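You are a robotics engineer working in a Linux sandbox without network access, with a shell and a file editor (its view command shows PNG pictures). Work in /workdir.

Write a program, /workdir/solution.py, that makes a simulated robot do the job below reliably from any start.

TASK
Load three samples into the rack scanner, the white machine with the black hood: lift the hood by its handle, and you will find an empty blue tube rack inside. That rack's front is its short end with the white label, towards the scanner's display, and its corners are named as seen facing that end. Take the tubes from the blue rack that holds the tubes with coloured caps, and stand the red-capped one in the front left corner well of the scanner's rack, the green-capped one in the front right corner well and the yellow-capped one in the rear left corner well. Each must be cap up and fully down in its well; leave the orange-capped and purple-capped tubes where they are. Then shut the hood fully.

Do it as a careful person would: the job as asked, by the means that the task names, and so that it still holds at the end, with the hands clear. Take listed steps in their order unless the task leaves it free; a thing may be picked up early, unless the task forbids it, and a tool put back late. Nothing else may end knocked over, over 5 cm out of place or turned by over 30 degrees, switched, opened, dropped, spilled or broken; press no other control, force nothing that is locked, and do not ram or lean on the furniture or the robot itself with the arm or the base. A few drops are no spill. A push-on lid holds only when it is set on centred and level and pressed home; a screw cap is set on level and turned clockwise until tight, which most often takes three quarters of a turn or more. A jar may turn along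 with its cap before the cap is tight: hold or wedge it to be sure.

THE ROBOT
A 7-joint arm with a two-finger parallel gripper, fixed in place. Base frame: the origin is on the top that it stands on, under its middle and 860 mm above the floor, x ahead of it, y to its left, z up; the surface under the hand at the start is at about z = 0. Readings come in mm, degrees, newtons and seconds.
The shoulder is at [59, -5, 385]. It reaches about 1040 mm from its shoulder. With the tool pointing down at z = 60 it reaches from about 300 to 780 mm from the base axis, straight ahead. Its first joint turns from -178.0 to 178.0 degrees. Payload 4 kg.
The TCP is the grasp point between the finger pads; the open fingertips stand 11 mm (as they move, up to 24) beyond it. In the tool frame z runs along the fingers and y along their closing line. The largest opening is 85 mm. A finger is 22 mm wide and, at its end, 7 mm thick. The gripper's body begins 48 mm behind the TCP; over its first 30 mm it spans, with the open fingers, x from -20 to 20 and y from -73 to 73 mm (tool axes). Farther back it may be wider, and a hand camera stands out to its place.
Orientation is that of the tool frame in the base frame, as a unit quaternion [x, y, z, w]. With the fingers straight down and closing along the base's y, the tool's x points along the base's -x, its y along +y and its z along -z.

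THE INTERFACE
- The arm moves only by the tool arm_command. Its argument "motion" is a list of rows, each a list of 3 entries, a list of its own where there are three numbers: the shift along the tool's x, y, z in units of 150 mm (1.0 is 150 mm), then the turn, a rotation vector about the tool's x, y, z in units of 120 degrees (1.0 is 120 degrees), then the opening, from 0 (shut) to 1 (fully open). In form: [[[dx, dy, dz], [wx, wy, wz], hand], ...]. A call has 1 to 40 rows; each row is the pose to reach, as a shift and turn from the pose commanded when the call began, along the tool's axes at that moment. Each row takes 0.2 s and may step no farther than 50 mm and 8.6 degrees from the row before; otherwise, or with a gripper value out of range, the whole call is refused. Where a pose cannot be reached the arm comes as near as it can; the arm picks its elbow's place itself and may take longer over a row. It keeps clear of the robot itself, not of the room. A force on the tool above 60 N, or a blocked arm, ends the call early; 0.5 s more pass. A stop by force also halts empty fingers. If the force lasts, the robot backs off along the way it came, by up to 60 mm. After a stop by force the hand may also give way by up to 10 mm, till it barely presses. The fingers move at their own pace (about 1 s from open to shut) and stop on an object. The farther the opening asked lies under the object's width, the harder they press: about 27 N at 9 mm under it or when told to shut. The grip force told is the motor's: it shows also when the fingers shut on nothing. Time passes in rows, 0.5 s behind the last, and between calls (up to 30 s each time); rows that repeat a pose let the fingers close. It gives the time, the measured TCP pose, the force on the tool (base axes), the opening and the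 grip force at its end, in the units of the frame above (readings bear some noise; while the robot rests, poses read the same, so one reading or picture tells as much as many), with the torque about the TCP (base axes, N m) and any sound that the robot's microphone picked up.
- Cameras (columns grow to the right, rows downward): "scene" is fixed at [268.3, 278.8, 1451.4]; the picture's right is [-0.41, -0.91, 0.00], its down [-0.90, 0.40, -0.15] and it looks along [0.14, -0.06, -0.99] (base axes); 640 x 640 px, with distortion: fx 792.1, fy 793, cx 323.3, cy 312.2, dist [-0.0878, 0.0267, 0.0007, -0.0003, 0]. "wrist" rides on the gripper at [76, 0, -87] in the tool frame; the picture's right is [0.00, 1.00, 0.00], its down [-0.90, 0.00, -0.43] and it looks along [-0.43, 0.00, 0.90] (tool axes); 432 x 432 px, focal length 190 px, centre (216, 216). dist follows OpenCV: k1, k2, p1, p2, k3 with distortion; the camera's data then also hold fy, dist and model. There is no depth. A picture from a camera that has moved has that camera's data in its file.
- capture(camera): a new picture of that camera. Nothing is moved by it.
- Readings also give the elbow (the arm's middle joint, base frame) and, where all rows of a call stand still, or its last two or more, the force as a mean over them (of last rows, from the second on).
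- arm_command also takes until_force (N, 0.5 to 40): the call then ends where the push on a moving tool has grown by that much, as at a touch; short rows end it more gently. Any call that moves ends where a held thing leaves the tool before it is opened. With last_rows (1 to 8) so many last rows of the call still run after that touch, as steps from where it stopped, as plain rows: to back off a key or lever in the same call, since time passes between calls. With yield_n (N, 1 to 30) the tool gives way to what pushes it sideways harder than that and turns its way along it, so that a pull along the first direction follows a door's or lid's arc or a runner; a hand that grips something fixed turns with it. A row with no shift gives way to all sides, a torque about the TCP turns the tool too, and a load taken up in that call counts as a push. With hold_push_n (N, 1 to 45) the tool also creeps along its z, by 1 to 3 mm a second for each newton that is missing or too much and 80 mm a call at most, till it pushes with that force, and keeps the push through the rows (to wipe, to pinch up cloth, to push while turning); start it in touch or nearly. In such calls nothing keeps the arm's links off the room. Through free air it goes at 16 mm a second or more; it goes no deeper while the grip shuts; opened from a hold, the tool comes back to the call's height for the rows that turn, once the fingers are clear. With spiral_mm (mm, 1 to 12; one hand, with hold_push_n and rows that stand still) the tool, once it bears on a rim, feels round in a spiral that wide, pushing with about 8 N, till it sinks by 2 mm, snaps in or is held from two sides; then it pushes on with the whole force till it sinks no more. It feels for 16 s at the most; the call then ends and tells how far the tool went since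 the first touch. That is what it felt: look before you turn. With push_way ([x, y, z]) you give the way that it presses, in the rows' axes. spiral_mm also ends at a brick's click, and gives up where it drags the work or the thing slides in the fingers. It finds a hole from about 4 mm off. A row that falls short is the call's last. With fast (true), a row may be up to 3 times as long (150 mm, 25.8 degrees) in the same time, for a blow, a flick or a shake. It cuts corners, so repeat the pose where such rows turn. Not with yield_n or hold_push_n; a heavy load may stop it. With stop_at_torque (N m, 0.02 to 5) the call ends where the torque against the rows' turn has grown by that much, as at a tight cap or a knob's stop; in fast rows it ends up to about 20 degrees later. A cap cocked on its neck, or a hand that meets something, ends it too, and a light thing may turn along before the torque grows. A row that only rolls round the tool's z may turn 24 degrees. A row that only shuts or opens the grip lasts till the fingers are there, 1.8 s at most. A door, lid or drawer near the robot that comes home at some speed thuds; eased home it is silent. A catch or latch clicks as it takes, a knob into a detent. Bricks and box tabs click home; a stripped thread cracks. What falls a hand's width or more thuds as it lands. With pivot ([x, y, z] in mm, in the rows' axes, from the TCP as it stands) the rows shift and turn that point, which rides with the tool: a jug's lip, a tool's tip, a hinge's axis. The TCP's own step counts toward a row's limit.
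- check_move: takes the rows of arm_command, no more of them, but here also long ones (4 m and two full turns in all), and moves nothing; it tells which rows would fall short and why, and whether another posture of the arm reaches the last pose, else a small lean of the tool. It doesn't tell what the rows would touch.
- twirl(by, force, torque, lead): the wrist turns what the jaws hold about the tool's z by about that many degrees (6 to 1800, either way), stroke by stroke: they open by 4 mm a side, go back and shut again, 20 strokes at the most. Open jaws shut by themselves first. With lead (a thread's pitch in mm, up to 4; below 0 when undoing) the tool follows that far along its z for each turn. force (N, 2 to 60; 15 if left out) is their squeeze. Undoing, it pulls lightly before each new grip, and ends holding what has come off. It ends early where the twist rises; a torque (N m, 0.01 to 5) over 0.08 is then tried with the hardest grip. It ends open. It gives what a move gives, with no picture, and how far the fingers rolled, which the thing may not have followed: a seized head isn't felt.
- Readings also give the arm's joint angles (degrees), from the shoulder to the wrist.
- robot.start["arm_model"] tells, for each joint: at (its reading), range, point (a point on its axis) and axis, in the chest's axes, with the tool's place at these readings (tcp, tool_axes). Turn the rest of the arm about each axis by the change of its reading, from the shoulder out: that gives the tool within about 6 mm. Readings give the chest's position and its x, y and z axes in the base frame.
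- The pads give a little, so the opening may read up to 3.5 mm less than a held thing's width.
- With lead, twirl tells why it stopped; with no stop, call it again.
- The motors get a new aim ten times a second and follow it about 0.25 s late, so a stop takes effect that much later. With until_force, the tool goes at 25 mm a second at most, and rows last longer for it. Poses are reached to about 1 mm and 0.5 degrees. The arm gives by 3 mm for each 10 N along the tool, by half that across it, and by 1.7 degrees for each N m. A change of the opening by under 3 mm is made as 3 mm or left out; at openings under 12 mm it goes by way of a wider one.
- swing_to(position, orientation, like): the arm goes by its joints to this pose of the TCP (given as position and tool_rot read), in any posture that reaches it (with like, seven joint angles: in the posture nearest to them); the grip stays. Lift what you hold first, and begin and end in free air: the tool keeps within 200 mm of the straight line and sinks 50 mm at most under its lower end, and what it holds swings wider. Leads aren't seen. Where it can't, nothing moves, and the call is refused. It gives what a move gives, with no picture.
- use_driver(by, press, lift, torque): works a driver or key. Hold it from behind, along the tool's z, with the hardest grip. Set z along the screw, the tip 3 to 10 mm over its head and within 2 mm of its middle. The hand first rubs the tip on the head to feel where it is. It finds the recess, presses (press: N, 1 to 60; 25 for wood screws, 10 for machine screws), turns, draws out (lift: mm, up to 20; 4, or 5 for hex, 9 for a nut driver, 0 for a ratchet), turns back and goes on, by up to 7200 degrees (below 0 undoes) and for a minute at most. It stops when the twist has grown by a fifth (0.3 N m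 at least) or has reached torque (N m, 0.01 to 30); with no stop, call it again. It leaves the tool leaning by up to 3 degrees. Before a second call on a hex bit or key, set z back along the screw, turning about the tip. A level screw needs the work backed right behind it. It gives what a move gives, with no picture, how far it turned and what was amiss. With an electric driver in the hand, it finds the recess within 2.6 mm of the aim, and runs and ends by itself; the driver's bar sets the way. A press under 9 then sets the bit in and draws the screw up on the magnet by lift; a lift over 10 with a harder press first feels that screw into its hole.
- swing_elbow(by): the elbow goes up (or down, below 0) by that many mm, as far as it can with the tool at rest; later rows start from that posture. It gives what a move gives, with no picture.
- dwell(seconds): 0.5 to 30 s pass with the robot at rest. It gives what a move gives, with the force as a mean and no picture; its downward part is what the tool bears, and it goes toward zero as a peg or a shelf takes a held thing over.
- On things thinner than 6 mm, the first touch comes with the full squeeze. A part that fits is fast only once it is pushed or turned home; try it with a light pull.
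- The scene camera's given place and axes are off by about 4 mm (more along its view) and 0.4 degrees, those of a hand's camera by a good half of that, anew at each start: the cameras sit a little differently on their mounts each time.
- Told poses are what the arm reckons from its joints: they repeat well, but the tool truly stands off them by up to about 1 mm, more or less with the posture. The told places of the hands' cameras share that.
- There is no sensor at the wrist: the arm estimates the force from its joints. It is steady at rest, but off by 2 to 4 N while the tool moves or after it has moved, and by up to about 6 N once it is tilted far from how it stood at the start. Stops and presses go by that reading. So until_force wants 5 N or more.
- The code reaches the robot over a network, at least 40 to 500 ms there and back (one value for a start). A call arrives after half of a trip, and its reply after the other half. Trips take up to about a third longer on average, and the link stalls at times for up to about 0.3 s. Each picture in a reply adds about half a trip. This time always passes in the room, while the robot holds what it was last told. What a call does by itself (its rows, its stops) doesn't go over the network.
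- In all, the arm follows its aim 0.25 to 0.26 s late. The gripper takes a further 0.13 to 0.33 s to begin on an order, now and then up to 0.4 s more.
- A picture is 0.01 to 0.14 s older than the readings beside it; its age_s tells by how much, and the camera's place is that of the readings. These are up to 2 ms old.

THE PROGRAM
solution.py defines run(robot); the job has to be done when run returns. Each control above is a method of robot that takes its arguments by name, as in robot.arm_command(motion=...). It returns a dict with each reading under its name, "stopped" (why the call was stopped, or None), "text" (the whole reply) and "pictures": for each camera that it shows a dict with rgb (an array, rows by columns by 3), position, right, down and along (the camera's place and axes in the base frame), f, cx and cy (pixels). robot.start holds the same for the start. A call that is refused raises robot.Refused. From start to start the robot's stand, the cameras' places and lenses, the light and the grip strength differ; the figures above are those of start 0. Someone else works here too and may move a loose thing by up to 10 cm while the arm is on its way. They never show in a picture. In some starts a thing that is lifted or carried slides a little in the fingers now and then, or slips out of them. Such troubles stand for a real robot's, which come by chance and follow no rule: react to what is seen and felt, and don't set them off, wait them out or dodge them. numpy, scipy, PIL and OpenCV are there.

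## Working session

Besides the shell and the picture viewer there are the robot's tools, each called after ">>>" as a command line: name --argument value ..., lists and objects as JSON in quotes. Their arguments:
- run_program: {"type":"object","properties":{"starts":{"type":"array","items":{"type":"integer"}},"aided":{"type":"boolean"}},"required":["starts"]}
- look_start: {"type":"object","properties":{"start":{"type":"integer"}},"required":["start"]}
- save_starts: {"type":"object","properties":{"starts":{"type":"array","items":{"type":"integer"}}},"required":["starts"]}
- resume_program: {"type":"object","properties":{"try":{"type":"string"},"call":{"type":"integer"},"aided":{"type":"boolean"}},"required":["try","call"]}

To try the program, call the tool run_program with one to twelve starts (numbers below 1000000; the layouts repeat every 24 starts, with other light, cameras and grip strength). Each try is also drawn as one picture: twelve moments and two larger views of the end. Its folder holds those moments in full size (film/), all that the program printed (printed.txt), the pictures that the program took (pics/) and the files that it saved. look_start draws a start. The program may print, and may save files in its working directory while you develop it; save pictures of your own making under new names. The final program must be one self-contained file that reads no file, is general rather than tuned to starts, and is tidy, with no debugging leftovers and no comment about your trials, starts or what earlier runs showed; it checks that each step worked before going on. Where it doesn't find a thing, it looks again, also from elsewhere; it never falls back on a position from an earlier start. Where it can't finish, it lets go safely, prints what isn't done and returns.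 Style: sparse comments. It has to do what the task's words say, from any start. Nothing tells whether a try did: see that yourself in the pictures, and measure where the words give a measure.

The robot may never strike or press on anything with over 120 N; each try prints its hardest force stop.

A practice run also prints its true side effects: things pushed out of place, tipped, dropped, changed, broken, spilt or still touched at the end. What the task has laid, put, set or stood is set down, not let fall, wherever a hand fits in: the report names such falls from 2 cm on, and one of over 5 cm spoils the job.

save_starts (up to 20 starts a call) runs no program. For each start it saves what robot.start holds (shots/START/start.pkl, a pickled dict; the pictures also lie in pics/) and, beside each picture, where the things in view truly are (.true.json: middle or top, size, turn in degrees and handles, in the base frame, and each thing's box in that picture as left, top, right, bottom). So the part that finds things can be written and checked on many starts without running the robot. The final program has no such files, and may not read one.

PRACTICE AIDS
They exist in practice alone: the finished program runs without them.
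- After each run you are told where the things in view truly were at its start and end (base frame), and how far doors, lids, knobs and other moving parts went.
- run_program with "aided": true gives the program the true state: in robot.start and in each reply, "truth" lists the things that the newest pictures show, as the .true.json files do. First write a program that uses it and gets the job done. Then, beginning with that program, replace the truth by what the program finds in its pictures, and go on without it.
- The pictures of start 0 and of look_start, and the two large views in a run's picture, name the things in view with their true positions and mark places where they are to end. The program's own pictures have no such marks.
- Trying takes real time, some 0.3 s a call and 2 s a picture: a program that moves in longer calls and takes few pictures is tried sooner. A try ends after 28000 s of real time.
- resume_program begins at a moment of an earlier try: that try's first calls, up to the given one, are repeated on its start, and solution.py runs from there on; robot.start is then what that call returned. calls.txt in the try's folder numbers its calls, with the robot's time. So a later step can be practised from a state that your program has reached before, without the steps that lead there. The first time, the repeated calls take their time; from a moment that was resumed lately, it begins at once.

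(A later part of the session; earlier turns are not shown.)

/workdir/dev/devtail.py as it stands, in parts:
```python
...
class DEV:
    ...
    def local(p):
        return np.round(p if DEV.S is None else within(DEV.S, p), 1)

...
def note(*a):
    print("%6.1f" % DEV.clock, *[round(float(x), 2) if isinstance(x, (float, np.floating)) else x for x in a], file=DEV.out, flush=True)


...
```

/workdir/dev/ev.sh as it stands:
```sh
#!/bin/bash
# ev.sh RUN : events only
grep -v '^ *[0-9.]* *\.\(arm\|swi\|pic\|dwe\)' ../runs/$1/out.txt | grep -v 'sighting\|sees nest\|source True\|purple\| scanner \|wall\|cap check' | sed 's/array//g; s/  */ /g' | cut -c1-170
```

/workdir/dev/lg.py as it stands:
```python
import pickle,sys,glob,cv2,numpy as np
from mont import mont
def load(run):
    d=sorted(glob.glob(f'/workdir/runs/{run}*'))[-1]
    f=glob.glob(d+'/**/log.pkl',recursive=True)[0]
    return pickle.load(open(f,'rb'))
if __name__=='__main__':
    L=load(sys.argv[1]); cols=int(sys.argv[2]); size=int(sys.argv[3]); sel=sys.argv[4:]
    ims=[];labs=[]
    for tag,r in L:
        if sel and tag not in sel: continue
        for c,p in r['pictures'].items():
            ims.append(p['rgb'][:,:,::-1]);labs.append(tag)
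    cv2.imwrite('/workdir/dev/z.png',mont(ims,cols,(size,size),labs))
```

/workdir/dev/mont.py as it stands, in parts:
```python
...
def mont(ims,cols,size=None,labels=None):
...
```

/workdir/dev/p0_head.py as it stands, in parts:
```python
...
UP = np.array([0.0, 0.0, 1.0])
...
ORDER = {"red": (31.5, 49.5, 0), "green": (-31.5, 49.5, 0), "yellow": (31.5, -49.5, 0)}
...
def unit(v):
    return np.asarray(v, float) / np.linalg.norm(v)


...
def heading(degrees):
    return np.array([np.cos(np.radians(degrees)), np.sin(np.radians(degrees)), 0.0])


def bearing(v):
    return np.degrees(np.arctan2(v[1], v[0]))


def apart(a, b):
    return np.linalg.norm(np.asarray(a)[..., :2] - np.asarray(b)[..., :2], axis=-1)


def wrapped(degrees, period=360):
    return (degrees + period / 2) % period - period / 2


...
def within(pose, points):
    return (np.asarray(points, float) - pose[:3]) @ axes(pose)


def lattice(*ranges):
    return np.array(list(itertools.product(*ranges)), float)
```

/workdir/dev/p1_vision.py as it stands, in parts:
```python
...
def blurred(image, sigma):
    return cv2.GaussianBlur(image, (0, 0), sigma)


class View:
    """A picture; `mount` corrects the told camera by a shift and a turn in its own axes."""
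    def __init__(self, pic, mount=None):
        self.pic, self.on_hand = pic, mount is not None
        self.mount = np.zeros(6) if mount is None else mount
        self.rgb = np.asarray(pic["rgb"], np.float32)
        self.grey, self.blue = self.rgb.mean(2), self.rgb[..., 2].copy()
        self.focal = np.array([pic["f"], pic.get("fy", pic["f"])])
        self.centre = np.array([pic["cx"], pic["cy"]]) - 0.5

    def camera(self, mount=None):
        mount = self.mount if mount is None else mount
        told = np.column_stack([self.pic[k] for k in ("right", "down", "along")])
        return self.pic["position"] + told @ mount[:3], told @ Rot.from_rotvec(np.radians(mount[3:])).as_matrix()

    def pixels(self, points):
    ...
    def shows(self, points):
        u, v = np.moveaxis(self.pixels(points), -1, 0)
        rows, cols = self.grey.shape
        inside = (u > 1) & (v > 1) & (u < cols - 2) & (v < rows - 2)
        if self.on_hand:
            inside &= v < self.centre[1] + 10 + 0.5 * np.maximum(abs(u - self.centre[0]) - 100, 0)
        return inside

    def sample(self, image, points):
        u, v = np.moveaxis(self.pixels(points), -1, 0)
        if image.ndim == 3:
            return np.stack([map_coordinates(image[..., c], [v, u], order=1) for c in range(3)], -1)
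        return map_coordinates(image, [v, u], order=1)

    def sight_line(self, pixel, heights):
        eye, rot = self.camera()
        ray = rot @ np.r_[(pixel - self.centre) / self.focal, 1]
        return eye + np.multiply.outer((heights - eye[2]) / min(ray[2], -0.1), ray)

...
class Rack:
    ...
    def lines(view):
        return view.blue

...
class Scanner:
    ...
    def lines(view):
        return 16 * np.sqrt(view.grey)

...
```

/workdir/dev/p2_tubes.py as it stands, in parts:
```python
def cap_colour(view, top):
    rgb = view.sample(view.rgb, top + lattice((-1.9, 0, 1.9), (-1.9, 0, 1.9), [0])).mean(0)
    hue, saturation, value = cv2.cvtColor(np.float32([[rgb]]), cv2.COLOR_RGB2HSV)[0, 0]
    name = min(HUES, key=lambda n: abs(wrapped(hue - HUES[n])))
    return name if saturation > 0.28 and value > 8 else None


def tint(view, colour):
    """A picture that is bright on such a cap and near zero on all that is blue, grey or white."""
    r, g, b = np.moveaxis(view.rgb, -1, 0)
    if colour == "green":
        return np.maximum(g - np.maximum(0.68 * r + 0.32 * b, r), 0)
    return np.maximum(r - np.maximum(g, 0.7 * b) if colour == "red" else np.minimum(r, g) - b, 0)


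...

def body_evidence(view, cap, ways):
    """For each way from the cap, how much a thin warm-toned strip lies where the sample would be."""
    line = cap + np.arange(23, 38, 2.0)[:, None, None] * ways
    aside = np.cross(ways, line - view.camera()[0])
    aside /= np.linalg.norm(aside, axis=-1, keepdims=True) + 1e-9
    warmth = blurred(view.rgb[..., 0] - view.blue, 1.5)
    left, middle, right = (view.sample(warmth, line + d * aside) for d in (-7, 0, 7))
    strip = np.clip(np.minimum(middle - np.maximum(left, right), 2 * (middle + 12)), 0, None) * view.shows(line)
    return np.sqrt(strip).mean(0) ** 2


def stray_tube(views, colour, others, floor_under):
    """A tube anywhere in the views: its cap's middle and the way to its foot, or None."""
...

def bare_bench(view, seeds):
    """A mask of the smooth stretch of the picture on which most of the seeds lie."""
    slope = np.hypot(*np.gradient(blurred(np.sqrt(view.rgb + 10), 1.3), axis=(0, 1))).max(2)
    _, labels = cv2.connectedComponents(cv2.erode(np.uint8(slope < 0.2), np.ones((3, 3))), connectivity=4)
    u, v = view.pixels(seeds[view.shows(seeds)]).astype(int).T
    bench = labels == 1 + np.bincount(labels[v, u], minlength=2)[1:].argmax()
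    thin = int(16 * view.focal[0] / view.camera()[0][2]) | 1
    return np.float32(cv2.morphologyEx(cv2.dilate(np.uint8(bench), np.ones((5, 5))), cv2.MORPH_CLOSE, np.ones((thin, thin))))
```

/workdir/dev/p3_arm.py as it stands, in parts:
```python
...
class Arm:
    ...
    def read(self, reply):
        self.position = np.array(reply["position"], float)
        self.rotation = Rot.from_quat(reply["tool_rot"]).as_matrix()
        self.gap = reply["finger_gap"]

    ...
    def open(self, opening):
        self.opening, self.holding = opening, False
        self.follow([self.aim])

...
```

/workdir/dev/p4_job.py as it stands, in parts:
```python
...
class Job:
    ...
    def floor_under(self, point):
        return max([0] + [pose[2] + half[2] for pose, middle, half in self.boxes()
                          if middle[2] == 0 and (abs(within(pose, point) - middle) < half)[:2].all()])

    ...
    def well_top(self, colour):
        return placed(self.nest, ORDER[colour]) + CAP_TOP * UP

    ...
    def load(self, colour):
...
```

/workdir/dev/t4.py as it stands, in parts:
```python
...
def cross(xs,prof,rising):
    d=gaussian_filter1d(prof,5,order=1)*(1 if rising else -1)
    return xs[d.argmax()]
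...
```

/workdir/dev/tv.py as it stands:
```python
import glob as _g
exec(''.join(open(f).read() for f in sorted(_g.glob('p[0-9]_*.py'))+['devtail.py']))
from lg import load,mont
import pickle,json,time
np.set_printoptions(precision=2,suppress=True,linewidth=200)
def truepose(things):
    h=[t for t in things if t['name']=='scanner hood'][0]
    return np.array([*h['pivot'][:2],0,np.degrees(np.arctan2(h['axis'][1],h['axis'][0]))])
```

```bash
cd /workdir/dev; for s in 7 8; do echo "=== $s"; ./ev.sh 014_start$s | awk '$1>110' | grep -v 'chose.*cost \(60\|120\) ' | head -110; done
```

```text
=== 7
 116.4 DROP red nest [ 23.8 135.1 160.8]
 117.7 TROUBLE dropped on purpose [ 23.8 135.1 160.7]
 130.2 candidate [ 28.4 133.2 136.5] 58.06 0.0 [1. 0. 0.] True
 140.3 candidate [ 26.8 133.5 137. ] 62.56 0.0 [1. 0. 0.] True
 140.3 stray (([ 26.8, 133.5, 137. ]), ([-0., -0., -1.])) ('true', ([ 27., 132., 118.]), 8.0, 0)
 140.3 chose [ 22.5 135.2 147.4] roll -20.12 cost 0 0.15 crowd 0 16
 155.5 foot edge 3.0 19.73
 155.5 insert red foot [-8.6 -0. 50.7] ('true', ([ 1., 90., 134.]), 5.0, 0)
 161.9 poke [0. 0.] [-0.1 0. ] sunk 24.74 of 24.36
 177.7 chose [-456.2 -37.3 53.4] roll -120.65 cost 0 52.68 crowd 1.43 16
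 197.2 DROP green edge [-66. 92.7 164.5]
 198.7 TROUBLE dropped on purpose [-65.3 92.3 164.5]
 211.0 candidate [-61.7 90.9 113. ] 38.66 1.72 [-0.7 -0.4 -0.6] True
 211.0 candidate [-281.2 -48. 29.5] 13.74 0.0 [1. 0. 0.] True
 211.0 candidate [-287.5 -130.3 31. ] 11.93 0.0 [1. 0. 0.] True
 211.0 candidate [-332.8 -125.5 33. ] 11.71 0.0 [1. 0. 0.] True
 211.0 candidate [-336.3 -102.2 28.5] 9.55 0.0 [1. 0. 0.] True
 211.0 candidate [-280.5 -72.5 31. ] 9.85 0.0 [1. 0. 0.] True
 211.0 candidate [-338.5 -84.2 24. ] 8.28 0.0 [1. 0. 0.] True
 211.0 candidate [-281.1 -97. 35. ] 8.66 0.0 [1. 0. 0.] True
 211.0 candidate [-350.8 -140.5 9. ] 9.97 0.0 [1. 0. 0.] False
 211.0 candidate [-335.1 -80.2 29.5] 8.5 0.0 [1. 0. 0.] True
 211.0 candidate [-340.5 -136.3 20.5] 11.72 0.0 [1. 0. 0.] True
 211.0 candidate [-337.2 -90.6 29. ] 8.62 0.0 [1. 0. 0.] True
 211.0 candidate [-285.5 -52.9 21. ] 13.15 0.0 [1. 0. 0.] True
 211.0 candidate [-344. -111.2 18.5] 9.42 0.0 [1. 0. 0.] True
 211.0 candidate [-292.9 -138. 21. ] 11.81 0.0 [1. 0. 0.] True
 221.2 candidate [-62.3 91.3 112.5] 33.64 0.72 [-0.9 -0.4 -0.3] True
 221.2 candidate [-279.3 -72.4 32. ] 8.93 0.0 [1. 0. 0.] True
 221.2 candidate [-284.7 -103. 27.5] 8.2 0.0 [1. 0. 0.] True
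 221.2 candidate [-309.4 -153.5 -1. ] 6.82 0.0 [1. 0. 0.] False
 221.2 candidate [-267.8 -40.5 45.5] 7.25 0.0 [1. 0. 0.] True
 221.2 candidate [-295.2 -140.7 19.5] 7.22 0.0 [1. 0. 0.] True
 221.2 candidate [-281.2 -98.8 32. ] 8.11 0.0 [1. 0. 0.] True
 221.2 candidate [-281.8 -110.4 33. ] 6.57 0.0 [1. 0. 0.] True
 221.2 candidate [-297.6 -70.2 4. ] 6.69 0.0 [1. 0. 0.] False
 221.2 candidate [-286.2 -126.7 26.5] 6.96 0.0 [1. 0. 0.] True
 221.2 stray (([-62.3, 91.3, 112.5]), ([-0., -0., -1.])) ('true', ([-62., 89., 93.]), 30.0, 0)
 221.2 chose [-66.8 92.5 122.9] roll -10.07 cost 0 2.33 crowd 0 16
 235.5 foot edge 3.6 26.24
 235.5 insert green foot [-8.4 0. 50.4] ('true', ([ 1., 90., 134.]), 20.0, 0)
 240.2 poke [0. 0.] [ 0.9 -0.5] sunk 2.62 of 24.05
 245.7 poke [-0.2 0.1] [-0.5 0.1] sunk 24.32 of 24.05
 261.0 chose [-430.5 -35.3 53.2] roll -90.71 cost 0 45.66 crowd 1.43 16
 279.4 DROP yellow nest [ 21.5 54.6 161. ]
 280.9 TROUBLE dropped on purpose [ 21.5 54.6 161.1]
 297.3 candidate [ 24.2 51. 116. ] 44.71 0.0 [1. 0. 0.] True
 305.7 candidate [ 25.3 48.2 108. ] 28.57 0.06 [ 0.9 -0.1 -0.3] False
 305.7 stray None ('true', ([23., 50., 95.]), 28.0, 0)
 317.6 stray None 
 329.1 stray None 
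 340.1 candidate [ 24.5 50.7 115. ] 46.43 0.0 [1. 0. 0.] True
 348.4 candidate [ 24.8 50. 110.5] 26.58 0.04 [ 0.9 -0.2 -0.3] False
 348.4 stray None ('true', ([23., 50., 95.]), 28.0, 0)
 364.4 stray None 
 375.4 stray None ('true', ([23., 50., 95.]), 28.0, 0)
 405.6 hood (([0.3, 1.2, 1.6]), -0.1)
=== 8
 119.5 DROP red carry [-174.9 50.3 160.4]
 121.1 TROUBLE dropped on purpose [-175.1 50.5 160.2]
 135.2 candidate [-139.4 68.3 7.5] 29.27 0.2 [-0.3 -1. 0. ] False
 135.2 stray None ('true', ([-157.7, 55.9, 4. ]), 164.0, 89)
 155.0 candidate [-139.8 66.6 9. ] 34.47 1.84 [-0.3 -1. 0. ] False
 155.0 stray None ('true', ([-157.7, 55.9, 4. ]), 164.0, 89)
 166.1 candidate [-138.7 67.2 6.5] 33.21 2.79 [-0.3 -1. 0. ] False
 166.1 stray None ('true', ([-157.7, 55.9, 4. ]), 164.0, 89)
 178.6 stray None ('true', ([-157.7, 55.9, 4. ]), 164.0, 89)
 191.9 stray None ('true', ([-157.7, 55.9, 4. ]), 164.0, 89)
 207.2 stray None ('true', ([-157.7, 55.9, 4. ]), 164.0, 89)
 217.1 candidate [-139.3 65.6 9. ] 33.44 0.04 [-0.4 -0.7 -0.6] False
 217.1 stray None ('true', ([-157.7, 55.9, 4. ]), 164.0, 89)
 223.3 chose [-466.1 -41.6 53. ] roll 70.78 cost 0 73.22 crowd 1.43 16
 247.4 DROP green nest [-26.8 126.8 161.3]
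 248.8 TROUBLE dropped on purpose [-26.8 126.6 161.4]
 262.1 candidate [-22.6 122.4 112. ] 35.99 0.0 [1. 0. 0.] True
 262.1 candidate [-272.8 -2.9 97. ] 7.58 0.0 [1. 0. 0.] True
 262.1 candidate [-283.2 -46.9 32. ] 13.6 0.0 [1. 0. 0.] True
 262.1 candidate [100.5 59.5 93. ] 10.75 0.0 [1. 0. 0.] False
 262.1 candidate [-287. -124.9 37. ] 11.63 0.0 [1. 0. 0.] True
 262.1 candidate [ 99.2 108.2 116. ] 8.63 0.0 [1. 0. 0.] False
 262.1 candidate [-328.7 -119.4 39.5] 10.34 0.0 [1. 0. 0.] True
 262.1 candidate [-276.8 -63.7 42. ] 9.61 0.0 [1. 0. 0.] True
 262.1 candidate [-343.4 -108.5 22.5] 8.48 0.0 [1. 0. 0.] True
 262.1 candidate [-304.5 -31.2 64.5] 6.72 0.0 [1. 0. 0.] True
 262.1 candidate [-286.9 -50.1 27. ] 13.77 0.0 [1. 0. 0.] True
 262.1 candidate [105.4 58.4 87.5] 10.78 0.0 [1. 0. 0.] False
 262.1 candidate [-336.2 -99.3 32. ] 8.72 0.0 [1. 0. 0.] True
 262.1 candidate [-338. -78.4 28. ] 7.96 0.0 [1. 0. 0.] True
 262.1 candidate [-286.6 -107.9 33. ] 8.24 0.0 [1. 0. 0.] True
 262.1 candidate [-287.1 -101.5 30.5] 8.47 0.0 [1. 0. 0.] True
 262.1 candidate [ 50.1 328.8 122. ] 4.22 0.0 [1. 0. 0.] False
 262.1 candidate [209.3 133.2 -3. ] 7.27 0.02 [-1. -0.1 -0.3] False
 262.1 candidate [104.3 159. 129. ] 5.25 0.0 [1. 0. 0.] False
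 262.1 candidate [-282.4 -72.7 32.5] 9.49 0.0 [1. 0. 0.] True
 262.1 candidate [-282.4 -102.3 39. ] 8.35 0.0 [1. 0. 0.] True
 262.1 candidate [-331. -72.2 36.5] 8.17 0.0 [1. 0. 0.] True
 273.4 candidate [-22.2 122.2 110. ] 30.29 0.0 [1. 0. 0.] False
 273.4 candidate [109.7 99.7 58. ] 4.59 0.0 [1. 0. 0.] False
 273.4 candidate [ 66. 130.1 129. ] 10.19 0.0 [1. 0. 0.] False
 273.4 candidate [-293.3 -84.8 19. ] 9.0 0.0 [1. 0. 0.] True
 273.4 candidate [140.3 145.2 45. ] 5.78 0.0 [1. 0. 0.] False
 273.4 candidate [-25.1 123. 116.5] 34.44 0.0 [1. 0. 0.] True
 273.4 candidate [-279.2 -69.9 35. ] 9.56 0.0 [1. 0. 0.] True
 273.4 candidate [-152.6 59.3 1.5] 4.11 9.42 [0.1 0.8 0.6] False
 273.4 candidate [127. 146.7 58.5] 5.57 0.0 [1. 0. 0.] False
 273.4 candidate [122.5 97.6 48. ] 10.32 0.0 [1. 0. 0.] False
 273.4 candidate [ 95.5 146.6 83. ] 4.81 0.0 [1. 0. 0.] False
 273.4 stray (([-25.1, 123. , 116.5]), ([-0., -0., -1.])) ('true', ([-22.6, 121.6, 95. ]), -180.0, 0)
 273.4 chose [-29.2 125.2 126.9] roll -20.14 cost 0 57.21 crowd 1.89 16
 289.1 foot edge 5.3 20.33
 289.1 insert green foot [-8.8 0. 50.6] ('true', ([ 0.7, 89.8, 132. ]), -177.0, 0)
 295.8 poke [0. 0.] [-0.2 -0.2] sunk 23.75 of 24.36
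 312.1 chose [-430. -37.7 53.1] roll -110.73 cost 0 50.67 crowd 1.43 16
 326.4 DROP yellow carry [-301.3 -11.8 157.1]
 327.7 TROUBLE dropped on purpose [-301.4 -11.9 157.2]
 341.2 candidate [-340.3 -35.6 6. ] 42.1 39.39 [0.5 0.9 0. ] False
 341.2 candidate [-313.4 -27.2 3. ] 13.98 19.77 [-0.5 -0.9 0. ] False
 352.7 candidate [-339.8 -35. 8. ] 51.75 42.91 [0.5 0.9 0. ] False
 352.7 candidate [-313.9 -26.4 5.5] 12.25 18.34 [-0.5 -0.9 0. ] False
 352.7 candidate [-306.3 -24.2 5. ] 12.81 12.31 [-0.5 -0.9 0. ] False
 352.7 stray (([-339.8, -35. , 4.5]), ([0.5, 0.9, 0. ])) ('true', ([-318.9, -30.4, 4. ]), -27.0, 89)
 352.7 chose [-323.6 -23.4 23.9] roll -36.83 cost 144.96 167.02 crowd 0 56
 368.6 touch down -0.1
 378.2 TROUBLE it slipped out of the fingers [-323.1 -23.6 165.3]
 394.8 candidate [-342.3 -31.7 9. ] 38.5 43.55 [0.7 0.7 0. ] False
 394.8 candidate [-312.8 -34.2 5. ] 13.21 17.08 [-0.7 -0.7 0. ] False
 406.3 candidate [-342.7 -32.9 6. ] 53.82 50.58 [0.7 0.7 0. ] False
 406.3 candidate [-314.2 -33.8 4. ] 12.28 18.74 [-0.6 -0.7 -0.3] False
 406.3 stray (([-342.7, -32.9, 2.5]), ([0.7, 0.7, 0. ])) ('true', ([-321. , -35.4, 4. ]), -49.0, 89)
 406.3 chose [-323.7 -26.1 24.7] roll -54.51 cost 183.6 191.33 crowd 0 56
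 418.6 touch down 2.21
 423.9 TROUBLE the fingers did not get hold of it [-323.9 -25.9 29.5]
 437.1 candidate [-323.4 -35.9 6.5] 33.12 27.89 [0.9 0.5 0. ] False
 437.1 candidate [-295.1 -43.3 6. ] 15.33 14.14 [-0.8 -0.6 -0.3] False
 448.2 candidate [-322.9 -35.5 7. ] 50.98 33.29 [0.9 0.5 0. ] False
 448.2 candidate [-295.9 -42.3 8. ] 15.58 15.33 [-0.9 -0.5 0. ] False
 448.2 stray (([-322.9, -35.5, 3.5]), ([0.9, 0.5, 0. ])) ('true', ([-301.9, -43.1, 4. ]), -61.0, 89)
 448.2 chose [-303.2 -40.8 28.9] roll 20.5 cost 760.0 778.59 crowd 0 22
 462.9 touch down 17.32
 462.9 TROUBLE the hand met something on its way down [-302.2 -39.9 42.2]
 480.5 candidate [-323. -36.8 6. ] 41.29 40.94 [0.9 0.5 0. ] False
 480.5 candidate [-295.6 -44.1 6. ] 13.08 18.66 [-0.9 -0.5 0. ] False
 492.1 candidate [-323.1 -36.7 6.5] 45.14 42.8 [0.9 0.5 0. ] False
 492.1 candidate [-295.5 -43.5 4.5] 12.96 14.92 [-0.9 -0.5 0. ] False
 492.1 candidate [-288.1 -45.6 4.5] 12.09 9.89 [-0.9 -0.5 0. ] False
 492.1 stray (([-323.1, -36.7, 3. ]), ([0.9, 0.5, 0. ])) ('true', ([-301.9, -43.1, 4. ]), -61.0, 89)
 492.1 chose [-303.2 -35.8 22.4] roll 109.96 cost 205.41 219.49 crowd 0 56
 506.0 touch down 1.3
 548.8 candidate [-191.4 309. 4. ] 32.7 40.57 [-0.6 -0.8 0. ] False
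 548.8 candidate [-225.4 303.1 3. ] 14.47 10.19 [0.6 0.8 0. ] False
 559.9 candidate [-191.9 309.6 7. ] 39.05 37.81 [-0.6 -0.8 0. ] False
 559.9 candidate [-223. 305. 9.] 10.8 11.31 [ 0.6 0.7 -0.3] False
 559.9 stray (([-191.9, 309.6, 3.5]), ([-0.6, -0.8, 0. ])) ('true', ([-212.1, 304.1, 4. ]), 144.0, 89)
 568.1 TROUBLE out of reach, approached as far as the arm can [-191.9 323.4 339.7]
```

```bash
cd /workdir/dev; ls ../runs; cat > crops.py <<'E'
from tv import *
import sys,os
# gather all wrist captures in which a stray tube is in view
def strays(run):
    d='/workdir/runs/'+run
    L=pickle.load(open(d+'/log.pkl','rb')); st=pickle.load(open(d+'/state.pkl','rb'))
    out=[]
    for tag,r in L:
        if 'wrist' not in r['pictures']: continue
        v=View(r['pictures']['wrist'],st['mount'])
        for t in r.get('truth',[]):
            if t['name'].endswith('capped tube') and t['tilt']>20:
                out.append((tag,v,t))
    return out,st
if __name__=='__main__':
    ims=[];labs=[]
    for run in sys.argv[1:]:
        o,st=strays(run)
        seen={}
        for tag,v,t in o:
            c=np.array(t['centre']); 
            if not v.shows(c[None])[0]: continue
            key=(t['name'][:3],tuple(np.round(c/8)))
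            seen.setdefault(key,[]).append((np.linalg.norm(v.camera()[0]-c),tag,v,t))
        for key,l in seen.items():
            l.sort(key=lambda x:x[0])
            for d,tag,v,t in [l[0],l[len(l)//3],l[2*len(l)//3]]:
                u=v.pixels(np.array(t['centre'])); h=int(190*40/d)
                im=cv2.getRectSubPix(np.uint8(v.rgb),(2*h,2*h),tuple(map(float,u)))
                ims.append(im[:,:,::-1]);labs.append(f"{run[-1]}:{tag} {key[0]} d{d:.0f}")
    cv2.imwrite('z.png',mont(ims,9,(200,200),labs)); print(len(ims))
E
python crops.py 014_start0 014_start1 014_start8
```

```text
003_start0
004_start4
005_start4
006_start4
007_start0
007_start1
007_start2
007_start3
007_start4
007_start5
007_start6
007_start7
008_start1
010_start3
010_start4
011_start4
012_start3
012_start4
013_start10
013_start11
013_start13
013_start4
013_start8
013_start9
014_start0
014_start1
014_start7
014_start8
33
```

View /workdir/dev/z.png

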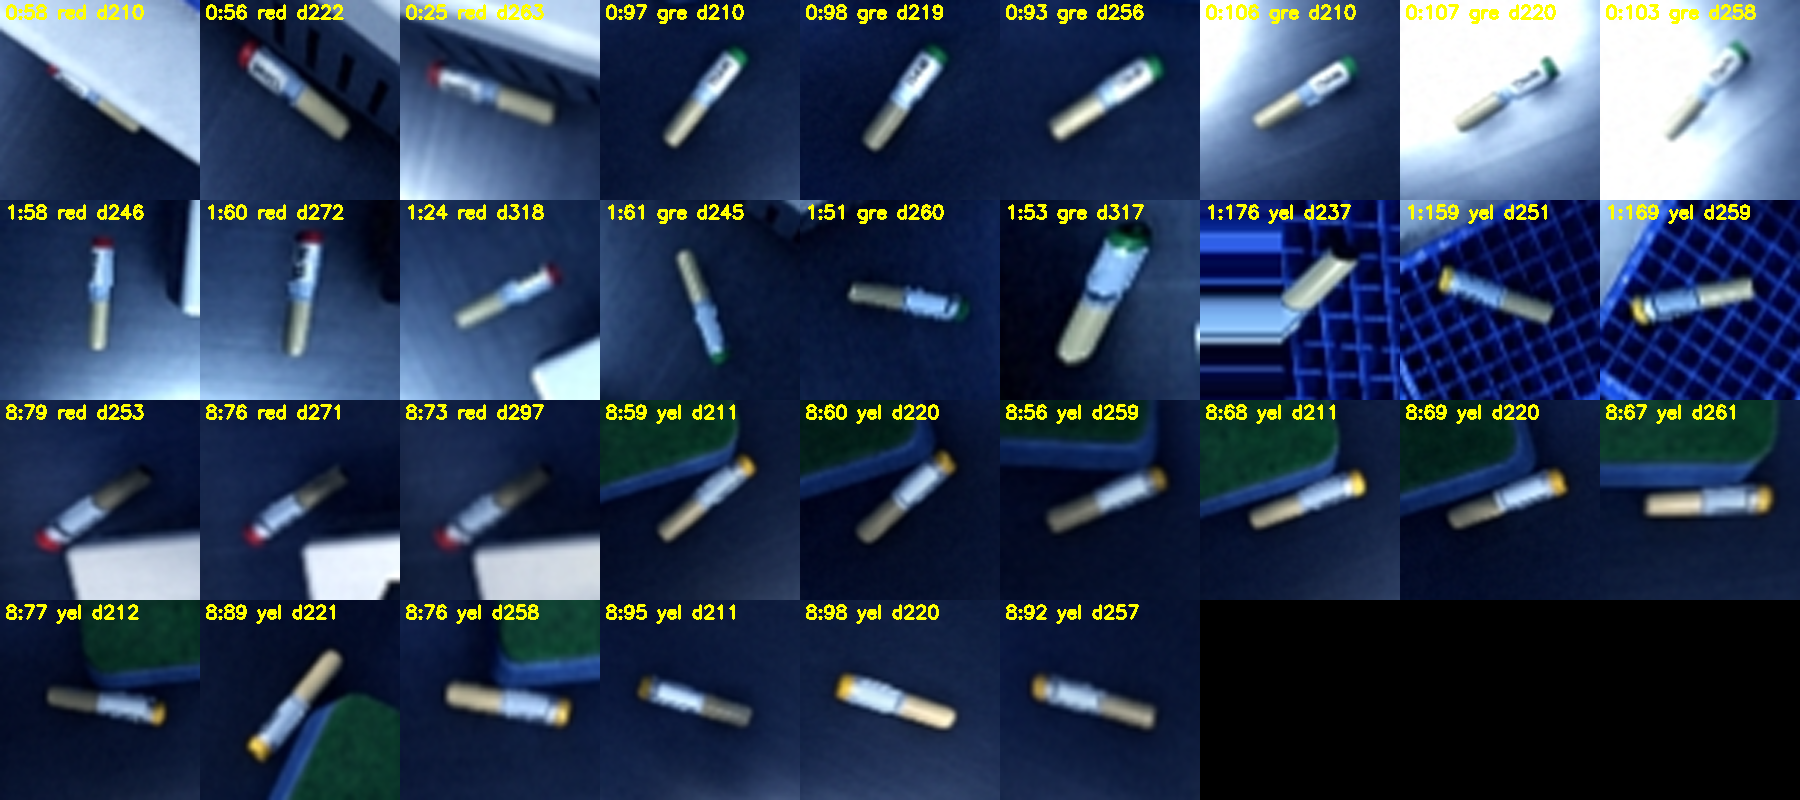

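```bash
cd /workdir/dev
cat > groups.py <<'E'
from tv import *
import sys,os,re,io
from multiprocessing import Pool
def groups(run):
    d='/workdir/runs/'+run
    L=dict(pickle.load(open(d+'/log.pkl','rb'))); st=pickle.load(open(d+'/state.pkl','rb'))
    out=[];cur=None
    for line in open(d+'/out.txt'):
        m=re.search(r'\.pic (\d+) wrist',line)
        if ' chose ' in line or ' stray ' in line or 'candidate' in line or 'TROUBLE' in line:
            if cur and len(cur)>1: out.append(cur)
            cur=[] if re.search(r'chose.*cost (60|120) ',line) else None
        elif 'source' in line or 'cap check' in line or 'sees nest' in line: cur=None
        elif m and cur is not None: cur.append(m.group(1))
    res=[]
    for g in out:
        tubes={}
        for t in g:
            for th in L[t].get('truth',[]):
                if th['name'].endswith('capped tube'): tubes[th['name'].split()[0]]=th
        res.append((run,g,[L[t]['pictures']['wrist'] for t in g],tubes,st))
    return res
def job_for(st):
    j=Job.__new__(Job); j.scanner,j.nest,j.source,j.caps,j.wall,j.shut=st['scanner'],st['nest'],st['source'],{},[],False
    return j
def test(a):
    run,g,pics,tubes,st=a
    DEV.S=st['S']; views=[View(p,st['mount']) for p in pics]; j=job_for(st); lines=[]
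    home={}
    for c,t in tubes.items():
        p=np.array(t['centre'])
        if t['tilt']<10 and (p[2]<25 and apart(p,st['source'])<62 or c in ORDER and np.linalg.norm(p+23*UP-j.well_top(c))<4): home[c]=p+23*UP
    j.caps=home
    for c in ORDER:
        DEV.out=io.StringIO()
        r=stray_tube(views,c,home.values(),j.floor_under)
        t=tubes.get(c) if c not in home else None
        if t is not None and sum(v.shows(np.array([t['centre']]))[0] for v in views)<2 and r is None: continue
        if t is None:
            kind='ok0' if r is None else 'FALSE'; info='' if r is None else f'{DEV.local(r[0])} {r[1]}'
        elif r is None: kind,info='MISS',f"{DEV.local(t['centre'])} tilt {t['tilt']}"
        else:
            e=r[0]+21*r[1]-t['centre']; da=wrapped(bearing(r[1])-t['yaw']-90,180) if t['tilt']>20 else 0
            kind='ok' if np.linalg.norm(e)<5 else 'BAD'; info=f"{DEV.local(t['centre'])} tilt {t['tilt']} err {np.round(e,1)} da {da:.0f}"
        d=t and min(np.linalg.norm(v.camera()[0]-t['centre']) for v in views)
        lines.append((kind,f"{run} {g[0]}x{len(g)} {c} {kind} d{d or 0:.0f} {info}",DEV.out.getvalue()))
    return lines
if __name__=='__main__':
    show=sys.argv[1].split(','); G=[g for r in sys.argv[2:] for d in sorted(_g.glob('/workdir/runs/'+r+'*')) for g in groups(os.path.basename(d))] if 0 else None
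    import glob
    G=[g for r in sys.argv[2:] for d in sorted(glob.glob('/workdir/runs/'+r+'*')) for g in groups(os.path.basename(d))]
    with Pool() as p: R=[l for ls in p.map(test,G) for l in ls]
    for k,l,det in R:
        if k in show:
            print(l)
            if 'v' in show: print(det,end='')
    from collections import Counter; print(Counter(k for k,_,_ in R))
E
nproc; time python groups.py ok,MISS,BAD,FALSE 014 012_start3 | cut -c1-130
```

```text
2
014_start0 13x4 red MISS d252 [-79.9 105.4   4. ] tilt 89
014_start0 13x4 green FALSE d0 [-282.3  -49.7   27. ] [-0. -0. -1.]
014_start0 17x2 red BAD d263 [-79.9 105.4   4. ] tilt 89 err [-0.5  4.4 -4.5] da 3
014_start0 19x4 red ok d210 [-79.9 105.4   4. ] tilt 89 err [-0.6  1.1  0. ] da 3
014_start0 24x4 red ok d255 [-79.9 105.4   4. ] tilt 89 err [-0.3  2.  -2.5] da 3
014_start0 28x4 red ok d210 [-79.9 105.4   4. ] tilt 89 err [-0.   1.4 -0.5] da 3
014_start0 33x4 red ok d248 [-79.9 105.4   4. ] tilt 89 err [-0.   1.2  0.5] da 3
014_start0 37x4 red ok d211 [-79.9 105.4   4. ] tilt 89 err [-0.1  1.5 -1.5] da 3
014_start0 42x4 red ok d248 [-79.9 105.4   4. ] tilt 89 err [0.  1.  0.5] da 3
014_start0 46x4 red ok d211 [-79.9 105.4   4. ] tilt 89 err [-0.1  1.6 -1.5] da 3
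014_start0 51x4 red ok d248 [-79.9 105.4   4. ] tilt 89 err [-0.8  1.   0. ] da -0
014_start0 55x4 red ok d210 [-79.9 105.4   4. ] tilt 89 err [-0.7  1.   0.5] da 3
014_start0 60x4 red ok d252 [-79.9 105.4   4. ] tilt 89 err [-0.5  1.6 -2. ] da 3
014_start0 60x4 green FALSE d0 [-280.6  -47.6   30.5] [-0. -0. -1.]
014_start0 64x4 red MISS d212 [-79.9 105.4   4. ] tilt 89
014_start0 68x4 red ok d266 [-79.9 105.4   4. ] tilt 89 err [-1.4  0.2 -1. ] da -0
014_start0 68x4 green FALSE d0 [-280.7  -48.5   28.5] [-0. -0. -1.]
014_start0 72x4 red MISS d212 [-79.9 105.4   4. ] tilt 89
014_start0 76x4 red MISS d288 [-79.9 105.4   4. ] tilt 89
014_start0 80x4 red MISS d347 [-79.9 105.4   4. ] tilt 89
014_start0 80x4 green FALSE d0 [-282.6  -49.8   28.5] [-0. -0. -1.]
014_start0 84x4 green FALSE d0 [-332.7  -47.7   29. ] [-0. -0. -1.]
014_start0 88x3 green FALSE d0 [-280.2  -47.5   30.5] [-0. -0. -1.]
014_start0 93x4 red BAD d279 [-79.9 105.4   4. ] tilt 89 err [ 0.3  3.3 -4.5] da 3
014_start0 93x4 green ok d255 [-275.8   -9.9    4. ] tilt 89 err [-1.6  0.1 -1. ] da -1
014_start0 97x4 green ok d210 [-275.8   -9.9    4. ] tilt 89 err [-1.2 -0.2 -2.5] da -1
014_start0 102x4 red BAD d278 [-79.9 105.4   4. ] tilt 89 err [-4.6  0.4  6.5] da -6
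014_start0 102x4 green ok d253 [-159.8  289.9    4. ] tilt 89 err [0.7 1.1 1. ] da 2
014_start0 106x4 green ok d210 [-159.8  289.9    4. ] tilt 89 err [0.5 1.  0. ] da 2
014_start1 12x4 red ok d259 [ 22. 121.  95.] tilt 0 err [-0.3 -1.1  1. ] da 0
014_start1 16x4 red ok d181 [ 22. 121.  95.] tilt 0 err [-1.1  0.4  0. ] da 0
014_start1 22x4 red MISS d318 [-147.  158.    4.] tilt 89
014_start1 22x4 green FALSE d0 [-282.3  -47.8   32.5] [-0. -0. -1.]
014_start1 26x4 red MISS d263 [-147.  158.    4.] tilt 89
014_start1 26x4 green FALSE d0 [-334.5  -48.7   32.5] [-0. -0. -1.]
014_start1 26x4 yellow FALSE d0 [-439.1  -42.4   36.5] [-0. -0. -1.]
014_start1 30x4 red MISS d271 [-147.  158.    4.] tilt 89
014_start1 34x4 green FALSE d0 [-282.3  -49.4   31.5] [-0. -0. -1.]
014_start1 38x4 green FALSE d0 [-333.7  -47.2   30. ] [-0. -0. -1.]
014_start1 42x4 green FALSE d0 [-280.7  -48.7   30.5] [-0. -0. -1.]
014_start1 48x4 red MISS d247 [-147.  158.    4.] tilt 89
014_start1 48x4 green BAD d248 [-110.   74.    4.] tilt 89 err [-171.5 -121.3    7.5] da 36
014_start1 52x4 green BAD d253 [-110.   74.    4.] tilt 89 err [-225.6 -121.9    6.5] da 36
014_start1 57x4 red MISS d246 [-147.  158.    4.] tilt 89
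014_start1 57x4 green MISS d255 [-110.   74.    4.] tilt 89
014_start1 61x3 red MISS d251 [-147.  158.    4.] tilt 89
014_start1 61x3 green MISS d245 [-110.   74.    4.] tilt 89
014_start1 64x4 red MISS d308 [-147.  158.    4.] tilt 89
014_start1 64x4 green BAD d303 [-110.   74.    4.] tilt 89 err [-172.3 -123.5    6.5] da 36
014_start1 68x4 green BAD d283 [-110.   74.    4.] tilt 89 err [-226.1 -122.2    5. ] da 36
014_start1 73x4 green BAD d360 [-110.   74.    4.] tilt 89 err [-222.  -124.2    4. ] da 36
014_start1 77x4 green BAD d314 [-110.   74.    4.] tilt 89 err [-222.9 -124.1    4. ] da 36
014_start1 82x4 green BAD d359 [-110.   74.    4.] tilt 89 err [-259.4 -137.6    4.5] da 36
014_start1 86x4 green BAD d345 [-110.   74.    4.] tilt 89 err [-260.6 -136.8    5. ] da 36
014_start1 91x4 green BAD d359 [-110.   74.    4.] tilt 89 err [-259.8 -137.3    5. ] da 36
014_start1 95x4 green BAD d345 [-110.   74.    4.] tilt 89 err [-261.  -136.3    6. ] da 36
014_start1 100x4 green BAD d359 [-110.   74.    4.] tilt 89 err [-259.8 -137.4    5.5] da 36
014_start1 104x4 green BAD d345 [-110.   74.    4.] tilt 89 err [-260.5 -137.1    4.5] da 36
014_start1 104x4 yellow FALSE d0 [-436.   -40.7   37. ] [-0. -0. -1.]
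014_start1 109x4 green BAD d359 [-110.   74.    4.] tilt 89 err [-259.6 -136.6    4. ] da 36
014_start1 113x4 green BAD d345 [-110.   74.    4.] tilt 89 err [-260.4 -136.9    3.5] da 36
014_start1 118x4 green BAD d359 [-110.   74.    4.] tilt 89 err [-259.4 -137.     2. ] da 36
014_start1 122x4 green BAD d345 [-110.   74.    4.] tilt 89 err [-260.7 -136.7    4.5] da 36
014_start1 122x4 yellow FALSE d0 [-436.2  -40.3   37.5] [-0. -0. -1.]
014_start1 127x4 green BAD d359 [-110.   74.    4.] tilt 89 err [-259.7 -137.3    5. ] da 36
014_start1 131x4 green BAD d345 [-110.   74.    4.] tilt 89 err [-260.3 -136.7    4. ] da 36
014_start1 131x4 yellow FALSE d0 [-436.3  -40.7   38. ] [-0. -0. -1.]
014_start1 136x4 green BAD d360 [-110.   74.    4.] tilt 89 err [-259.7 -137.2    3. ] da 36
014_start1 140x4 green BAD d345 [-110.   74.    4.] tilt 89 err [-208.8 -115.     5. ] da 36
014_start1 140x4 yellow FALSE d0 [-436.3  -40.5   38. ] [-0. -0. -1.]
014_start1 145x4 green BAD d347 [-110.   74.    4.] tilt 89 err [-260.3 -139.5    5.5] da 36
014_start1 149x4 green BAD d346 [-110.   74.    4.] tilt 89 err [-211.7 -115.4    5.5] da 36
014_start1 149x4 yellow FALSE d0 [-436.1  -40.3   37.5] [-0. -0. -1.]
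014_start1 156x4 green MISS d347 [-110.   74.    4.] tilt 89
014_start1 156x4 yellow MISS d250 [ 10. 101. 103.] tilt 89
014_start1 160x4 red MISS d263 [-147.  158.    4.] tilt 89
014_start1 160x4 green ok d256 [-110.   74.    4.] tilt 89 err [-1.4  0.6  0.5] da -90
014_start1 164x4 red MISS d272 [-147.  158.    4.] tilt 89
014_start1 164x4 green MISS d304 [-110.   74.    4.] tilt 89
014_start1 168x4 green BAD d346 [-110.   74.    4.] tilt 89 err [-217.  -121.1    0. ] da 36
014_start1 168x4 yellow MISS d250 [ 10. 101. 103.] tilt 89
014_start1 172x4 green BAD d392 [-110.   74.    4.] tilt 89 err [-209.1 -116.5    1.5] da 36
014_start1 176x4 green BAD d250 [-110.   74.    4.] tilt 89 err [-209.3 -115.3    6.5] da 36
014_start7 12x4 red ok d237 [ 27. 132. 118.] tilt 0 err [-1.2  1.4 -2.5] da 0
014_start7 16x4 red ok d178 [ 27. 132. 118.] tilt 0 err [-1.5 -0.2 -2. ] da 0
014_start7 26x4 green ok d235 [-62.  89.  93.] tilt 0 err [-1.9  0.3 -1. ] da 0
014_start7 30x4 green ok d179 [-62.  89.  93.] tilt 0 err [-2.3 -0.3 -1.5] da 0
014_start7 40x4 yellow ok d259 [23. 50. 95.] tilt 0 err [-1.   1.2  0. ] da 0
014_start7 44x3 yellow MISS d181 [23. 50. 95.] tilt 0
014_start7 47x4 green FALSE d0 [-334.3  -47.3   28.5] [-0. -0. -1.]
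014_start7 51x4 green FALSE d0 [-29.9 138.8 112. ] [-0. -0. -1.]
014_start7 55x4 green FALSE d0 [-29.2 140.6 116. ] [-0. -0. -1.]
014_start7 55x4 yellow ok d271 [23. 50. 95.] tilt 0 err [-0.7  1.5 -1. ] da 0
014_start7 59x3 yellow MISS d179 [23. 50. 95.] tilt 0
014_start7 62x4 green FALSE d0 [-332.8  -46.3   31. ] [-0. -0. -1.]
014_start7 66x4 green FALSE d0 [-280.1  -47.5   28.5] [-0. -0. -1.]
014_start8 12x4 red MISS d254 [-157.7   55.9    4. ] tilt 89
014_start8 12x4 green FALSE d0 [-282.1  -47.2   29.5] [-0. -0. -1.]
014_start8 16x4 red MISS d256 [-157.7   55.9    4. ] tilt 89
014_start8 20x4 red MISS d279 [-157.7   55.9    4. ] tilt 89
014_start8 20x4 green FALSE d0 [-281.   -48.5   31.5] [-0. -0. -1.]
014_start8 32x4 green FALSE d0 [-333.2  -46.3   27. ] [-0. -0. -1.]
014_start8 36x3 red MISS d264 [-157.7   55.9    4. ] tilt 89
014_start8 41x4 red MISS d355 [-157.7   55.9    4. ] tilt 89
014_start8 41x4 green ok d262 [-22.6 121.6  95. ] tilt 0 err [-0.5  0.6 -4. ] da 0
014_start8 45x4 red MISS d283 [-157.7   55.9    4. ] tilt 89
014_start8 45x4 green ok d179 [-22.6 121.6  95. ] tilt 0 err [-2.7 -0.8  0.5] da 0
014_start8 55x4 red BAD d263 [-157.7   55.9    4. ] tilt 89 err [ -54.9 -175.2   -1. ] da -11
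014_start8 55x4 green FALSE d0 [-319.4  -43.1   26. ] [-0.78 -0.25 -0.57]
014_start8 55x4 yellow ok d257 [-318.9  -30.4    4. ] tilt 89 err [-1.9 -0.1 -1.5] da 0
014_start8 59x4 red BAD d247 [-157.7   55.9    4. ] tilt 89 err [ -54.5 -174.     2. ] da -11
014_start8 59x4 green FALSE d0 [-337.3  -61.5   27. ] [-0.61  0.55 -0.57]
014_start8 59x4 yellow ok d211 [-318.9  -30.4    4. ] tilt 89 err [-2.   0.7  0.5] da 0
014_start8 64x4 red BAD d271 [-157.7   55.9    4. ] tilt 89 err [ -53.5 -179.5   -1.5] da -29
014_start8 64x4 green FALSE d0 [-320.3  -43.6   25.5] [-0.79 -0.21 -0.57]
014_start8 64x4 yellow ok d255 [-321.   -35.4    4. ] tilt 89 err [-2.7  2.4  1.5] da 4
014_start8 68x4 red BAD d248 [-157.7   55.9    4. ] tilt 89 err [ -53.3 -178.8   -1.5] da -29
014_start8 68x4 green FALSE d0 [-325.4  -43.    24.5] [-0.81 -0.13 -0.57]
014_start8 68x4 yellow ok d211 [-321.   -35.4    4. ] tilt 89 err [-2.2  1.2 -1.5] da 4
014_start8 73x4 red BAD d271 [-157.7   55.9    4. ] tilt 89 err [ -34.2 -171.5   -0.5] da -44
014_start8 73x4 green FALSE d0 [-345.4  -49.6   27. ] [ 0.13  0.81 -0.57]
014_start8 73x4 yellow ok d257 [-301.9  -43.1    4. ] tilt 89 err [-2.1  0.4 -1. ] da 1
014_start8 77x4 red BAD d239 [-157.7   55.9    4. ] tilt 89 err [ -34.2 -171.1   -1. ] da -44
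014_start8 77x4 green FALSE d0 [-305.   -50.5   24.5] [-0.82 -0.04 -0.57]
014_start8 77x4 yellow ok d212 [-301.9  -43.1    4. ] tilt 89 err [-2.   1.  -0.5] da 1
014_start8 82x4 red BAD d342 [-157.7   55.9    4. ] tilt 89 err [ -32.7 -171.4   -4.5] da -44
014_start8 82x4 green FALSE d0 [-343.2  -52.4   26.5] [ 0.04  0.82 -0.57]
014_start8 82x4 yellow ok d257 [-301.9  -43.1    4. ] tilt 89 err [-1.2  0.1 -1.5] da 1
014_start8 86x4 red BAD d296 [-157.7   55.9    4. ] tilt 89 err [ -33.3 -171.9   -1. ] da -44
014_start8 86x4 green FALSE d0 [-318.4  -51.7   26.5] [ 0.41  0.71 -0.57]
014_start8 86x4 yellow ok d212 [-301.9  -43.1    4. ] tilt 89 err [-1.3  0.1 -1. ] da 1
014_start8 91x4 red BAD d382 [-157.7   55.9    4. ] tilt 89 err [-216.4  138.5    0. ] da -20
014_start8 91x4 green FALSE d0 [-204.  307.    1.] [-0.33 -0.75 -0.57]
014_start8 91x4 yellow ok d251 [-212.1  304.1    4. ] tilt 89 err [-1.1  1.1 -3.5] da 0
014_start8 95x4 red BAD d346 [-157.7   55.9    4. ] tilt 89 err [-216.1  138.4   -1. ] da -20
014_start8 95x4 green FALSE d0 [-202.   307.8    1.5] [-0.33 -0.75 -0.57]
014_start8 95x4 yellow ok d211 [-212.1  304.1    4. ] tilt 89 err [-2.   1.3 -0.5] da 0
Counter({'ok0': 122, 'BAD': 38, 'ok': 36, 'FALSE': 35, 'MISS': 28})
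real	0m15.181s
user	0m28.173s
sys	0m0.631s
```

```bash
cd /workdir/dev; cp p2_tubes.py old_p2.txt; python - <<'E'
s=open('p2_tubes.py').read()
a=s.index('def body_evidence'); b=s.index('def bare_bench')
s=s[:a]+'''def cap_spots(view, colour):
    disc = cv2.getStructuringElement(cv2.MORPH_ELLIPSE, (17, 17))
    return blurred(cv2.morphologyEx(np.sqrt(blurred(tint(view, colour), 0.7) + 4), cv2.MORPH_TOPHAT, disc), 2.5)


def body_evidence(view, cap, ways):
    """For each way from the cap, how well a thin strip lies there: first unlike its sides, then warmer."""
    line = cap + np.r_[7:18:2.5, 24:37:2.0][:, None, None] * ways
    aside = np.cross(ways, line - view.camera()[0])
    aside /= np.linalg.norm(aside, axis=-1, keepdims=True) + 1e-9
    left, middle, right = (np.log(view.sample(view.soft, line + d * aside) + 15) for d in (-7, 0, 7))
    left, right = middle - left, middle - right
    unlike = np.sqrt(np.maximum((left * right).sum(-1), 0))[:5]
    warmer = np.maximum(np.minimum(left @ (1, 0, -1), right @ (1, 0, -1)), 0)[5:] * view.shows(line[5:])
    warm = np.clip((middle[5:] - middle[:5].mean(0)) @ (1, 0, -1), 0, None)
    return np.sqrt(np.minimum(warmer, warm)).mean(0) ** 2 * np.minimum(np.sqrt(unlike / 0.4), 1).mean(0)


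def stray_tube(views, colour, others, floor_under):
    """A tube anywhere in the views: its cap's middle and the way to its foot, or None."""
    spots = [cap_spots(v, colour) for v in views]
    ways = np.array([unit(heading(a) + rise * UP) for a in range(0, 360, 3) for rise in (0, -0.3, 0.3, -0.7, 0.7)])
    nearby = lattice(*[np.arange(-2, 2.1, 0.5)] * 3) * [1, 1, 2]

    def answers(points):
        return np.sort([v.sample(s, points) * v.shows(points) for v, s in zip(views, spots)], 0)

    caps, found, best = [], None, 0
    for view, spot in zip(views, spots):
        peaks = np.argwhere((spot == cv2.dilate(spot, np.ones((11, 11)))) & (spot > 0.5))
        for peak in sorted(peaks, key=lambda p: -spot[tuple(p)])[:8]:
            line = view.sight_line(peak[::-1], np.arange(0, 145, 0.5))
            close = line[answers(line)[:-1].sum(0).argmax()] + nearby
            cap = close[answers(close).sum(0).argmax()]
            strength = answers(cap[None])[-2, 0]
            if strength < 0.5 or any(apart(cap, c) < 5 for c in [*others, *caps]):
                continue
            agree = sum(cap_colour(v, cap) == colour for v in views)
            body = np.sort([body_evidence(v, cap, ways) for v in views], 0)[-3:].mean(0) * (1 - 0.2 * abs(ways[:, 2]))
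            note("  candidate", DEV.local(cap), "s", strength, "agree", agree, "body", 100 * body.max(), ways[body.argmax()])  #D
            if agree < 2:
                continue
            caps.append(cap)
            lying = body.max() > 0.05 or cap[2] - floor_under(cap) < 9
            score = strength * (0.05 + body.max())
            if score > best:
                found, best = (cap, ways[body.argmax()] if lying else -UP), score
    return found


'''+s[b:]
open('p2_tubes.py','w').write(s)
s=open('p1_vision.py').read()
s=s.replace("self.grey, self.blue = self.rgb.mean(2), self.rgb[..., 2].copy()","self.grey, self.blue, self.soft = self.rgb.mean(2), self.rgb[..., 2].copy(), blurred(self.rgb, 1.2)")
open('p1_vision.py','w').write(s)
E
cat > cands.py <<'E'
# scatter of candidate features, true vs false
from groups import *
import glob
def cand(a):
    run,g,pics,tubes,st=a; out=[]
    for k,l,det in test(a):
        c=l.split()[2]; t=tubes.get(c)
        for m in re.finditer(r'candidate \[(.*?)\] s (\S+) agree (\d) body (\S+)',det):
            p=np.array(m.group(1).split(),float); kind='false'
            if t is not None:
                q=within(st['S'],t['centre'])
                if t['tilt']<20 and apart(p,q)<7: kind='stand'
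                elif t['tilt']>=20 and abs(np.linalg.norm(p-q)-21)<5 and float(m.group(2))>=max(float(x) for x in re.findall(r' s (\S+)',det))*0.7: kind='lie'
            out.append((c,kind,float(m.group(2)),int(m.group(3)),float(m.group(4)),p,l.split()[0]+' '+l.split()[1]))
    return out
if __name__=='__main__':
    G=[g for r in sys.argv[1:] for d in sorted(glob.glob('/workdir/runs/'+r+'*')) for g in groups(os.path.basename(d))]
    with Pool() as p: R=[l for ls in p.map(cand,G) for l in ls]
    pickle.dump(R,open('cands.pkl','wb'))
    im=np.full((520,1560,3),255,np.uint8)
    for c,k,s,a,b,_,_ in R:
        x=int(20+520*list(ORDER).index(c)+s*60); y=int(500-np.sqrt(b)*60)
        cv2.circle(im,(x,y),4,{'false':(0,0,255),'stand':(255,0,0),'lie':(0,160,0)}[k],-1 if a>1 else 1)
    for i in range(3):
        for s in range(9): cv2.putText(im,str(s),(16+520*i+60*s,518),0,0.4,(0,0,0))
        for b in (1,2,5,10,20,40): cv2.putText(im,str(b),(520*i,int(504-np.sqrt(b)*60)),0,0.4,(0,0,0))
    cv2.imwrite('z.png',im)
E
python cands.py 014; python groups.py none 014
```

```text
Counter({'ok0': 147, 'ok': 63, 'FALSE': 10, 'BAD': 7, 'MISS': 6})
```

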